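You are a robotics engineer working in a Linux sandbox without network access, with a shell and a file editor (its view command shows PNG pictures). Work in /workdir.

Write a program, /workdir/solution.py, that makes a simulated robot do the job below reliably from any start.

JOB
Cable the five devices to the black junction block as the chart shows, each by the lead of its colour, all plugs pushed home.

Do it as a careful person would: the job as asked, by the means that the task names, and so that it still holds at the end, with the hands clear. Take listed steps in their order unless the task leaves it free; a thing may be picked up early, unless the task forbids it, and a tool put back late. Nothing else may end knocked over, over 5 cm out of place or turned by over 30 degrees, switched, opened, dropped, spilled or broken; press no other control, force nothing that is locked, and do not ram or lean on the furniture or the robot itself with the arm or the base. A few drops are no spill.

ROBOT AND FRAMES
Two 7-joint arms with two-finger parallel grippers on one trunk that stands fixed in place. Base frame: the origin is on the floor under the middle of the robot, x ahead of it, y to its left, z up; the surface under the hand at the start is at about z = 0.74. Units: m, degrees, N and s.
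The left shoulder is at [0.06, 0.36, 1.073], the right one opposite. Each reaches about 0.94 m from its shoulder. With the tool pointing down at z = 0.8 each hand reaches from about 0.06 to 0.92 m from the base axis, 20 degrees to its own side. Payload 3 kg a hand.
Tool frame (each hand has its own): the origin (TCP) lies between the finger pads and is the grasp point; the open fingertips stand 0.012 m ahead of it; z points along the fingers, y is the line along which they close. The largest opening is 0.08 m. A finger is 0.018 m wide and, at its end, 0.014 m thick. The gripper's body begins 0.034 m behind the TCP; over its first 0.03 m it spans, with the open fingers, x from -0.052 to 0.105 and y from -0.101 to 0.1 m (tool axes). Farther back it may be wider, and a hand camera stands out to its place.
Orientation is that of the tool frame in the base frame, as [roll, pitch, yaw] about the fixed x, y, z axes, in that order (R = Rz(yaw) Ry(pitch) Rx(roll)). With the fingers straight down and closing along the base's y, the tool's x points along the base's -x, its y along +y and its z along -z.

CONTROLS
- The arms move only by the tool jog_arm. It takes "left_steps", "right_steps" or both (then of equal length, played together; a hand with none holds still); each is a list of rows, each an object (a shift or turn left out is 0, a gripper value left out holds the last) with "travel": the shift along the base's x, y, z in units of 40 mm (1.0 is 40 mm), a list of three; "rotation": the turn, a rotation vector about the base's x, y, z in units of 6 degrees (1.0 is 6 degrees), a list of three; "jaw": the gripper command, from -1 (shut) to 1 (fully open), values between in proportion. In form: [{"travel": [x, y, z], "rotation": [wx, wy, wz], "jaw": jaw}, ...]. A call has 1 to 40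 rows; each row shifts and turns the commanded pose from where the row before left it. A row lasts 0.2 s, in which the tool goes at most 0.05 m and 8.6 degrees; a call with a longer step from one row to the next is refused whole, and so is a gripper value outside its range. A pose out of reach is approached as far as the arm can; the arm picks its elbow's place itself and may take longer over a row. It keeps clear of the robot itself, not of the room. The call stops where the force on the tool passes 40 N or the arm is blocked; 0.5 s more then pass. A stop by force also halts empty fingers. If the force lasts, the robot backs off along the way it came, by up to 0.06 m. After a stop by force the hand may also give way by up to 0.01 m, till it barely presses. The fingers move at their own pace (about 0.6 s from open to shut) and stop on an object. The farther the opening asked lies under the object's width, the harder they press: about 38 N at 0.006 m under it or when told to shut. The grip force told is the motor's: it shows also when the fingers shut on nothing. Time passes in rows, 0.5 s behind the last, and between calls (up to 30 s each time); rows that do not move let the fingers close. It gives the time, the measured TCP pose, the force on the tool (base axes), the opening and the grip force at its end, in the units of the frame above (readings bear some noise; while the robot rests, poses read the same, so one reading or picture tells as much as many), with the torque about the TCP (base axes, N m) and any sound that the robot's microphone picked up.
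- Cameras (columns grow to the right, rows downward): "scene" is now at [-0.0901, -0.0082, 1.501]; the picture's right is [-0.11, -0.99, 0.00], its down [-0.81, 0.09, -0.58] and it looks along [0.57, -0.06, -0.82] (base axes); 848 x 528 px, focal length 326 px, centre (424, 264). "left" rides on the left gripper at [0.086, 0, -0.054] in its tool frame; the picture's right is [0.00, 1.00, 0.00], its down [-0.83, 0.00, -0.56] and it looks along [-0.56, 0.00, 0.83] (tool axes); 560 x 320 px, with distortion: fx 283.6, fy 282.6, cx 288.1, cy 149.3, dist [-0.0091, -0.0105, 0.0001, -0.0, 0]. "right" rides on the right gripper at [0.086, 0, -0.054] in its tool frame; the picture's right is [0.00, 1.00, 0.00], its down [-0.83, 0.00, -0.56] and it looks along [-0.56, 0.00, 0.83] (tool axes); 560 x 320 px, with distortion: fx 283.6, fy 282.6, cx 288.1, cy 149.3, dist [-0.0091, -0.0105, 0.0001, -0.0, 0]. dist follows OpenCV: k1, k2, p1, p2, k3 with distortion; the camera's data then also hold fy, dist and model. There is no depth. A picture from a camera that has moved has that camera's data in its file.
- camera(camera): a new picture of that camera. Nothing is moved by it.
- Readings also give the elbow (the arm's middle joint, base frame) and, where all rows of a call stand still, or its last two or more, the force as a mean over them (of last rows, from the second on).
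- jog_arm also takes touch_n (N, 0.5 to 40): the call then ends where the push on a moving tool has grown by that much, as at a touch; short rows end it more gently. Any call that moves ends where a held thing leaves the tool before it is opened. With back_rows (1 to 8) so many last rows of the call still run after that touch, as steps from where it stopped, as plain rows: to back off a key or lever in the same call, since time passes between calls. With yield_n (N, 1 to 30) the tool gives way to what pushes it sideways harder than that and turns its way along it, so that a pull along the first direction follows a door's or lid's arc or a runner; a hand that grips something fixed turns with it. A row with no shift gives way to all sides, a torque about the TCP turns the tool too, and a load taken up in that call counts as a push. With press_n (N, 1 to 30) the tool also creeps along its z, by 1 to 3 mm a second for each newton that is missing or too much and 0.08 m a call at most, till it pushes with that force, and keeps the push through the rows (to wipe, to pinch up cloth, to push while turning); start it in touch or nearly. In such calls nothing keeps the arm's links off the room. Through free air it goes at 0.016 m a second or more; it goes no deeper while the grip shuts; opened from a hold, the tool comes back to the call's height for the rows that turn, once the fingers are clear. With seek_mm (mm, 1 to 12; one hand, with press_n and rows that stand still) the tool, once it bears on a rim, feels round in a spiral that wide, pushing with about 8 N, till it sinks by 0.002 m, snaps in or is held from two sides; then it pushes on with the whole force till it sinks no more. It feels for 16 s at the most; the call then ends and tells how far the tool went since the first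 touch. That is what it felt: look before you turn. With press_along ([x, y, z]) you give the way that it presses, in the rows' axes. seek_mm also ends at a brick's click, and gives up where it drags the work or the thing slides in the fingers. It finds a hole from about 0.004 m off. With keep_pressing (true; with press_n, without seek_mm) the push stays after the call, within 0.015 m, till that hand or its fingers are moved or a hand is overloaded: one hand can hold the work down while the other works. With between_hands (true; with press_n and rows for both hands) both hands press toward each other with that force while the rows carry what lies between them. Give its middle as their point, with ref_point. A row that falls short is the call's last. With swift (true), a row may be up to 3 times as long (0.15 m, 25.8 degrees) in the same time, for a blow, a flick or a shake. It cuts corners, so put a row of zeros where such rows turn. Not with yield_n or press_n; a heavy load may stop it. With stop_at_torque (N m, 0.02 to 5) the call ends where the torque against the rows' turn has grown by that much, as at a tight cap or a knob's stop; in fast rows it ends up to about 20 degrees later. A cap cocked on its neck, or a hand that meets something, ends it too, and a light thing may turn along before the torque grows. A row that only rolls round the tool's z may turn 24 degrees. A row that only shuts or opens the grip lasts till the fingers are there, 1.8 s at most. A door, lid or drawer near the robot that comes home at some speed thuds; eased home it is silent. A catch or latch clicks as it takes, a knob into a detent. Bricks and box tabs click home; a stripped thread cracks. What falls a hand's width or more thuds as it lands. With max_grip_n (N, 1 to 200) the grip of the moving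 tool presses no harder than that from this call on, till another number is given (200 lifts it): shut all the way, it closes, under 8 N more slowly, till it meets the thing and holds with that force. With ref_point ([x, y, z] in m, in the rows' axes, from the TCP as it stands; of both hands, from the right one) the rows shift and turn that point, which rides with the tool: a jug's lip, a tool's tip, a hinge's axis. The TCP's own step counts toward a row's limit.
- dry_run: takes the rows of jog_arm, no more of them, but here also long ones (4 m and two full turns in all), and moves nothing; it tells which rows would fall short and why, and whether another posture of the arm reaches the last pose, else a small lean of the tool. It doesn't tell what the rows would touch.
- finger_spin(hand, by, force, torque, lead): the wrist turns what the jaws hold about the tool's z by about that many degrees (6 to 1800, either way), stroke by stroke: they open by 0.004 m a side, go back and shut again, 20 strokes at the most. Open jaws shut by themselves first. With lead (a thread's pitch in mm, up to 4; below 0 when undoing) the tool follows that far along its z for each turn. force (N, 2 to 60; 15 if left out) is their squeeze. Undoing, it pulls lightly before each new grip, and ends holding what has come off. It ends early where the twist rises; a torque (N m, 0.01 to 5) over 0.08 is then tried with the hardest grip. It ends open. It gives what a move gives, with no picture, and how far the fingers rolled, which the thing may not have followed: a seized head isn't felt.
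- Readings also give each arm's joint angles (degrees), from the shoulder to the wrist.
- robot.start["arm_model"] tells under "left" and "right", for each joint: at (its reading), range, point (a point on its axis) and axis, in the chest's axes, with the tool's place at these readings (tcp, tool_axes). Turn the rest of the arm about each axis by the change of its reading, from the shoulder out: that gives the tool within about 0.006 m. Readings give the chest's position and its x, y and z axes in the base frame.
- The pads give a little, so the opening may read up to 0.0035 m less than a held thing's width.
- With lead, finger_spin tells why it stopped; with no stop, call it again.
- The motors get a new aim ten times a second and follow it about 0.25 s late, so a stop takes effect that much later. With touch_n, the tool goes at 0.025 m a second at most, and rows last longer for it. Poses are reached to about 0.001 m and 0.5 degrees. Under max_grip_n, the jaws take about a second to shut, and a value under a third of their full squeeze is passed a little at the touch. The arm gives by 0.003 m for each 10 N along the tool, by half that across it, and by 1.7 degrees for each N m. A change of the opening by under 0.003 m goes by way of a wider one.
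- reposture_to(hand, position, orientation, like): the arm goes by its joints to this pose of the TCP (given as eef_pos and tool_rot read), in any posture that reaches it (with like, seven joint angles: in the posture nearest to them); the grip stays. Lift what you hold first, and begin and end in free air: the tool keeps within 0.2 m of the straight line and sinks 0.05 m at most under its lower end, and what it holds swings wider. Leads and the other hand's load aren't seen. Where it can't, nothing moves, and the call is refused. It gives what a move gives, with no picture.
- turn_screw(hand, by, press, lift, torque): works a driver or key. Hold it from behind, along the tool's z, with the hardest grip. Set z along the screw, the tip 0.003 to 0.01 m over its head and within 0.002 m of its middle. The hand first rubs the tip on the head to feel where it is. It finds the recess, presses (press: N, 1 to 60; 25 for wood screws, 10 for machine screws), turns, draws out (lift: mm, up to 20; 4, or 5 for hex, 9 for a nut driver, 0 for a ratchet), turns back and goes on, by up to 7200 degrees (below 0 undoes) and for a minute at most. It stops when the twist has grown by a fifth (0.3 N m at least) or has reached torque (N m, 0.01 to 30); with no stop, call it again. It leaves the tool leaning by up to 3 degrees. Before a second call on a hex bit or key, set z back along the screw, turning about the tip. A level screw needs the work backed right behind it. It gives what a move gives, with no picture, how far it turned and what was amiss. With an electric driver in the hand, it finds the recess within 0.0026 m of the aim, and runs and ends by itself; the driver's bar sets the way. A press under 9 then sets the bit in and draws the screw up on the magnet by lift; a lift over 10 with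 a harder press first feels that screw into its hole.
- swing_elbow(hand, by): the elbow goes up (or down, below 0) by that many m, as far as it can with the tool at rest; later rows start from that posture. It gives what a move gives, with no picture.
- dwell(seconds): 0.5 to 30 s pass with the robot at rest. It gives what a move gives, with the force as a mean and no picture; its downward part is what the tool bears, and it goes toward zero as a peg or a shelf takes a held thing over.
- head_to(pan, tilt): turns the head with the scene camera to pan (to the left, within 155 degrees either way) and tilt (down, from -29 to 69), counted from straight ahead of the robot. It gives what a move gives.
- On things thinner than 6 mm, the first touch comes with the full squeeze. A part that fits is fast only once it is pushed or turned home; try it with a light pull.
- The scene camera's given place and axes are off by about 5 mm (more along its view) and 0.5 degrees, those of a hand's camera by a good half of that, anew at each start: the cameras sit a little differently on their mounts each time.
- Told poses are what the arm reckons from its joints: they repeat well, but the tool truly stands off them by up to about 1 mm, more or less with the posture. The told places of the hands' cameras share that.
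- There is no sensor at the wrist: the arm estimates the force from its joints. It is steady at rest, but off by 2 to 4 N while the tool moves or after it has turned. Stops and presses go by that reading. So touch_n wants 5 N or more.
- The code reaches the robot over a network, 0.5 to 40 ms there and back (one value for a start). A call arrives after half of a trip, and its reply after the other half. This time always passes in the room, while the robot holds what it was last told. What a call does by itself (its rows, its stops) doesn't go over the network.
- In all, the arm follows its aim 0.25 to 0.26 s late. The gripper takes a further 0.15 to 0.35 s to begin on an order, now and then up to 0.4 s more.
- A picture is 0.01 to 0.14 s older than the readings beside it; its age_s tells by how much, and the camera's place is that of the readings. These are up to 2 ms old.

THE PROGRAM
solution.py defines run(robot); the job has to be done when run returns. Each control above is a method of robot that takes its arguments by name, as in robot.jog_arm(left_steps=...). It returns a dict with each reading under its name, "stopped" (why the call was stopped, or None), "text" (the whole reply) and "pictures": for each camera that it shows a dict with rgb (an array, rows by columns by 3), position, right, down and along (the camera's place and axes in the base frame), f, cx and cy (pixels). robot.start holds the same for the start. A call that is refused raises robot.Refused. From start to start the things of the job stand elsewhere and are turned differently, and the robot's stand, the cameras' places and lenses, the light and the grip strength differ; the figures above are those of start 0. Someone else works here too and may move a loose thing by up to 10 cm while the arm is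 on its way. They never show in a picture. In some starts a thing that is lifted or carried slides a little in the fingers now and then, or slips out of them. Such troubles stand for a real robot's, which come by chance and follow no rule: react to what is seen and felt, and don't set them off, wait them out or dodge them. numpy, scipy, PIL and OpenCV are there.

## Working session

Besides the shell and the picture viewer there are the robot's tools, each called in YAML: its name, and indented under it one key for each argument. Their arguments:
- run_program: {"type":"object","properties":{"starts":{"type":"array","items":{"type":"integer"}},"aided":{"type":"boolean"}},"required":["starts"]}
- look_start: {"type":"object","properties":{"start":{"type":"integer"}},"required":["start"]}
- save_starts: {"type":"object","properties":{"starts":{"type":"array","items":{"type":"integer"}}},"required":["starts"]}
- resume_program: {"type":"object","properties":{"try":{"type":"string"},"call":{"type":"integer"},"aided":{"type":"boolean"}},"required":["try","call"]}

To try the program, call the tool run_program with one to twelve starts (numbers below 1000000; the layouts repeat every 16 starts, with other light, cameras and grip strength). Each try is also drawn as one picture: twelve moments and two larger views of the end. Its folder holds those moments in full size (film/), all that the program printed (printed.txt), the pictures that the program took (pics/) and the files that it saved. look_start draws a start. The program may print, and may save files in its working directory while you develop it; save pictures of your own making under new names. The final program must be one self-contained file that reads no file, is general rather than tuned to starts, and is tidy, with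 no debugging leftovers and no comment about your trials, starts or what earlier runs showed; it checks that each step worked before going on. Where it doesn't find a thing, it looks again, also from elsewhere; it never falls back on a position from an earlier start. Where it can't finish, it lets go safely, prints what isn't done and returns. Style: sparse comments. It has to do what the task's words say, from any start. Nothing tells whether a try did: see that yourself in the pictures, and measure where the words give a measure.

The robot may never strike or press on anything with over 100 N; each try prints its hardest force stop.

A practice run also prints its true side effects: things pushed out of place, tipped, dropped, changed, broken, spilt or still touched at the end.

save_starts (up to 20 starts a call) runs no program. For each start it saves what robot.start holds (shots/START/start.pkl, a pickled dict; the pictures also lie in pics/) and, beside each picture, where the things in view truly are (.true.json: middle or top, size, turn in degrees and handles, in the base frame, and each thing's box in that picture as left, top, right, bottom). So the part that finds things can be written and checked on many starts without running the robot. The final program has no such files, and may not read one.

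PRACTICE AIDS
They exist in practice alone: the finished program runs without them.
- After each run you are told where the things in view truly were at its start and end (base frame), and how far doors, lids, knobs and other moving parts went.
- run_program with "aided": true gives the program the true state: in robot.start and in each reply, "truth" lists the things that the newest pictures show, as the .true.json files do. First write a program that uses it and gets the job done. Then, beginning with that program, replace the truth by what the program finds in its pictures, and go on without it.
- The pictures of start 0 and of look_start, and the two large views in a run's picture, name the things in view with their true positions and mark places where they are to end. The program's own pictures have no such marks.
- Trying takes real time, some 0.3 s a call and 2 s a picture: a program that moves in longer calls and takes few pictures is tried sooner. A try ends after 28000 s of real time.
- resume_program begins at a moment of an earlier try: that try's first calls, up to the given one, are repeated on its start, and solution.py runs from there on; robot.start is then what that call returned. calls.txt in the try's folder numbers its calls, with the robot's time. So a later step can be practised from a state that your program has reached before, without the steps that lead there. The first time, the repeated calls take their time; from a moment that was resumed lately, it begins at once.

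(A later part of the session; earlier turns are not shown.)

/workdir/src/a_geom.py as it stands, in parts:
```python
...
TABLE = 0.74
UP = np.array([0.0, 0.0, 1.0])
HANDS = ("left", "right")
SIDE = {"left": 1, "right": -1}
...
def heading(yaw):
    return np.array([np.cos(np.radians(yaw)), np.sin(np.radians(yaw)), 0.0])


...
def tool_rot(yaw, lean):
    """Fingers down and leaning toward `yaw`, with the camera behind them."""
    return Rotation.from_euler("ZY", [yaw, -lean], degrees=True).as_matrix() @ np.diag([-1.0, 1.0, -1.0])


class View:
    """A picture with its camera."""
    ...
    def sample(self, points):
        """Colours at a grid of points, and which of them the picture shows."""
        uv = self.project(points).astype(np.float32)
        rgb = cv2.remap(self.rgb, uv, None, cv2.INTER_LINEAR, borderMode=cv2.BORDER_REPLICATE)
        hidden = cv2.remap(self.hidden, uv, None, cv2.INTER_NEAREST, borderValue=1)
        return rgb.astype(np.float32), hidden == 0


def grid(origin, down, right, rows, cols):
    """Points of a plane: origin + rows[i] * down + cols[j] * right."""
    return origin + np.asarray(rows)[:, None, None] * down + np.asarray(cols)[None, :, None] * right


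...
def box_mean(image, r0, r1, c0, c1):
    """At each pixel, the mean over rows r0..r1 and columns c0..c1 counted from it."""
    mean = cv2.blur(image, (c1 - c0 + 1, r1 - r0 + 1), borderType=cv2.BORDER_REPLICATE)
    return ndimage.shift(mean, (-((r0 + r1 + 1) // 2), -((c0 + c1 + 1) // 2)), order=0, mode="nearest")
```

View /workdir/tmp/a.png

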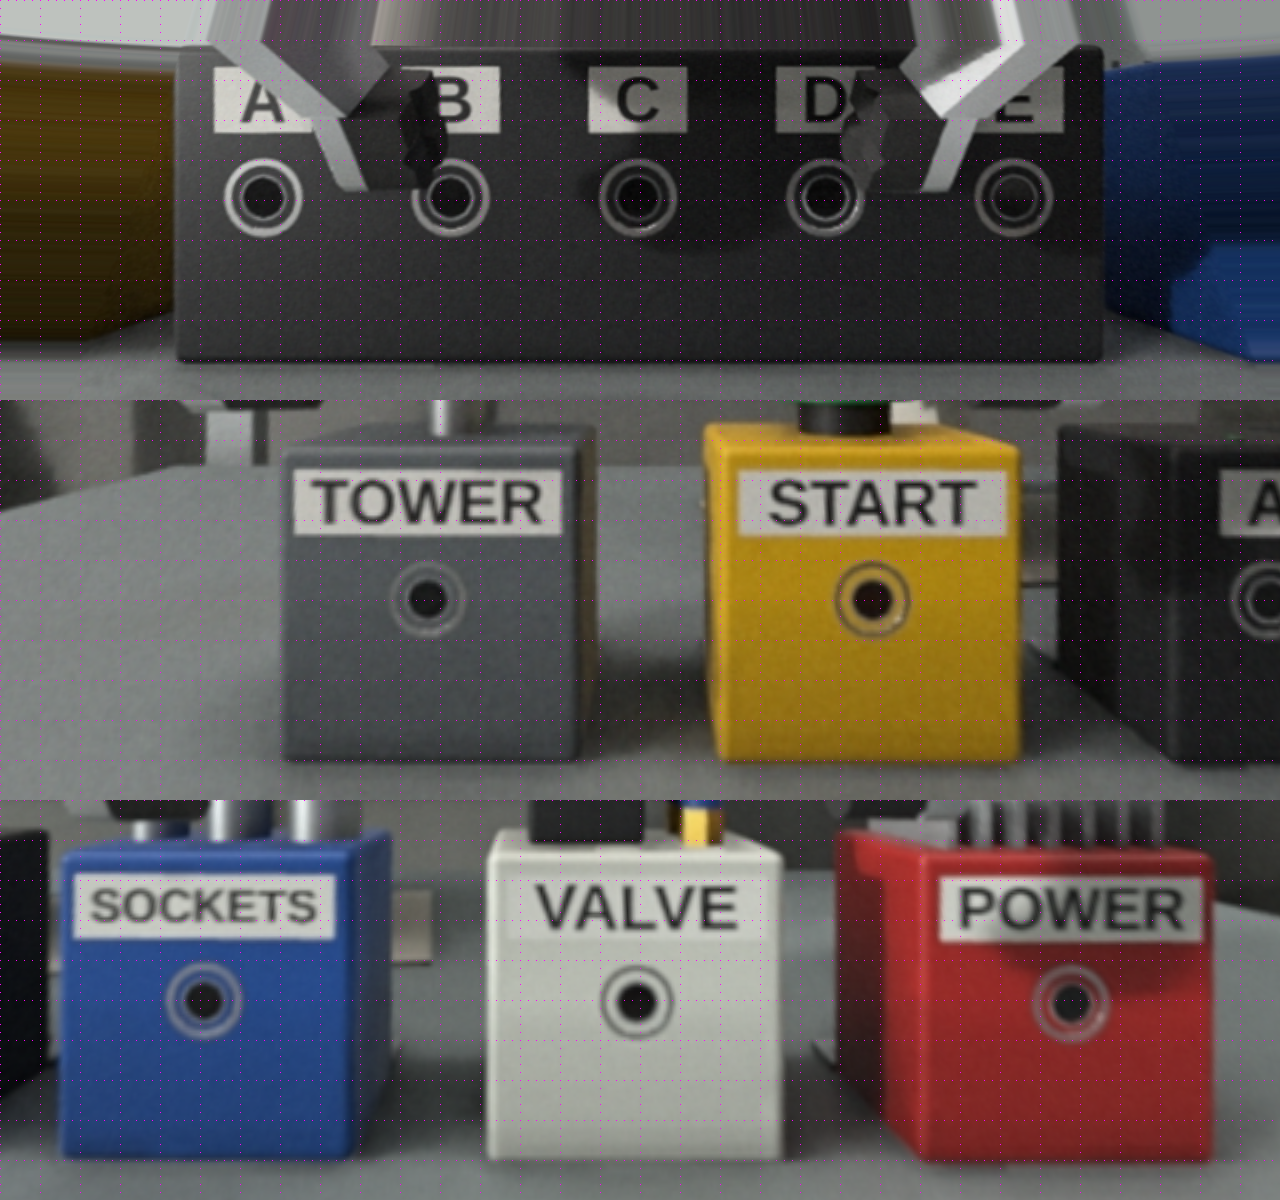

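```bash
cd /workdir; cat > src/c_arms.py <<'EOF'


class Arms:
    """Moves the hands along poses and keeps the latest readings."""

    def __init__(self, robot):
        self.robot = robot
        self.now = robot.start
        self.aim = {hand: self.pose(hand) for hand in HANDS}
        self.mount = {hand: np.zeros(3) for hand in HANDS}

    def pose(self, hand):
        rot = Rotation.from_euler("xyz", self.now[hand + "_tool_rot"], degrees=True)
        return np.array(self.now[hand + "_eef_pos"], float), rot.as_matrix()

    def width(self, hand):
        return self.now[hand + "_width"]

    def rows(self, hand, poses, step, turn=8.4):
        pos, rot = self.aim[hand]
        rows = []
        for to_pos, to_rot in poses:
            shift = to_pos - pos
            spin = Rotation.from_matrix(to_rot @ rot.T).as_rotvec(degrees=True)
            n = int(max(np.linalg.norm(shift) / step, np.linalg.norm(spin) / turn)) + 1
            rows += [{"travel": list(shift / n / 0.04), "rotation": list(spin / n / 6)} for _ in range(n)]
            pos, rot = to_pos, to_rot
        return rows

    def note(self, reply, goals=None):
        self.now = reply
        for hand in HANDS:
            pos, rot = self.pose(hand)
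            goal = (goals or {}).get(hand, self.aim[hand])
            if reply["stopped"] or np.linalg.norm(goal[0] - pos) > 0.003:
                self.aim[hand] = pos, rot
            else:
                self.aim[hand] = (pos + goal[0]) / 2, Rotation.from_matrix([rot, goal[1]]).mean().as_matrix()
        return reply

    def move(self, paths, widths=None, step=0.048, **options):
        """Plays the paths together. True if every hand has arrived."""
        plans = {hand: self.rows(hand, path, step) for hand, path in paths.items()}
        for hand, width in (widths or {}).items():
            plans.setdefault(hand, [{}])[0]["jaw"] = width / 0.04 - 1
        length = max(map(len, plans.values()))
        for first in range(0, length, 40):
            steps = {hand + "_steps": (rows + [{}] * length)[first:min(first + 40, length)] for hand, rows in plans.items()}
            reply = self.robot.jog_arm(**steps, **options)
            if reply["stopped"]:
                break
        self.note(reply, {hand: path[-1] for hand, path in paths.items()})
        return not reply["stopped"] and all(self.is_at(hand, path[-1]) for hand, path in paths.items())

    def is_at(self, hand, goal):
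        pos, rot = self.pose(hand)
        return np.linalg.norm(pos - goal[0]) < 0.004 and Rotation.from_matrix(rot @ goal[1].T).magnitude() < 0.05

    def look(self, camera):
        view = View(self.robot.camera(camera=camera)["pictures"][camera])
        return view
EOF
cat src/a_geom.py src/c_arms.py > solution.py; cat >> solution.py <<'EOF'
import pickle
PITCH=0.047
def find_block(view):
    best=(0,None,None)
    step=PITCH/16
    rows,cols=np.arange(0.35,0.9,step),np.arange(-0.5,0.5,step)
    for yaw in np.arange(-15,15.1,1.5):
        pts=grid((TABLE+0.066)*UP,heading(yaw),heading(yaw+90),rows,cols)
        v=np.log(view.sample(pts)[0].mean(2)+20)
        label,gap=box_mean(v,-2,2,-3,3),box_mean(v,-2,2,-2,2)
        step_up=[np.roll(label,16*k,1)-np.maximum(np.roll(gap,16*k-8,1),np.roll(gap,16*k+8,1)) for k in range(-2,3)]
        score=np.mean(step_up,0)+np.min(step_up,0)
        i=np.unravel_index(score.argmax(),score.shape)
        if score[i]>best[0]: best=(score[i],pts[i],yaw)
    return best
def run(robot):
    a=Arms(robot)
    def shot(c,name):
        p=robot.camera(camera=c)['pictures'][c]
        pickle.dump((p,{k:v for k,v in a.now.items() if k!='pictures'}),open(name+'.pkl','wb'))
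        return View(p)
    def mv(paths,**kw):
        ok=a.move(paths,**kw)
        print(ok,a.now['time_s'],a.now['left_joint angles'],a.now['right_joint angles'],a.now['stopped'])
    park={h:(np.array([0.42,0.6*SIDE[h],1.08]),tool_rot(0,0)) for h in HANDS}
    mv({h:[park[h]] for h in HANDS})
    a.note(robot.head_to(pan=0,tilt=48))
    s,c,yaw=find_block(shot('scene','scene'))
    print(s,c,yaw)
    def at(d,u,z): return np.array([c[0]-d,c[1]+u,z])
    mv({'left':[(at(0.13,0.03,1.17),tool_rot(0,32))]})
    shot('left','chart')
    mv({h:[(at(0.19,0.3*SIDE[h],1.046),tool_rot(0,-15))] for h in HANDS})
    for h in HANDS: shot(h,'survey_'+h)
    for i,(ul,ur) in enumerate([(0.36,0.02),(0.23,-0.13),(0.10,-0.27),(-0.03,-0.40)]):
        mv({h:[(at(0.06,u,0.85),tool_rot(0,24))] for h,u in zip(HANDS,(ul,ur))})
        for h in HANDS: shot(h,f'row{i}_'+h)
    mv({h:[(at(0.15,0.3*SIDE[h],0.95),tool_rot(0,0)),park[h]] for h in HANDS})
EOF
```

```text
(no output)
```

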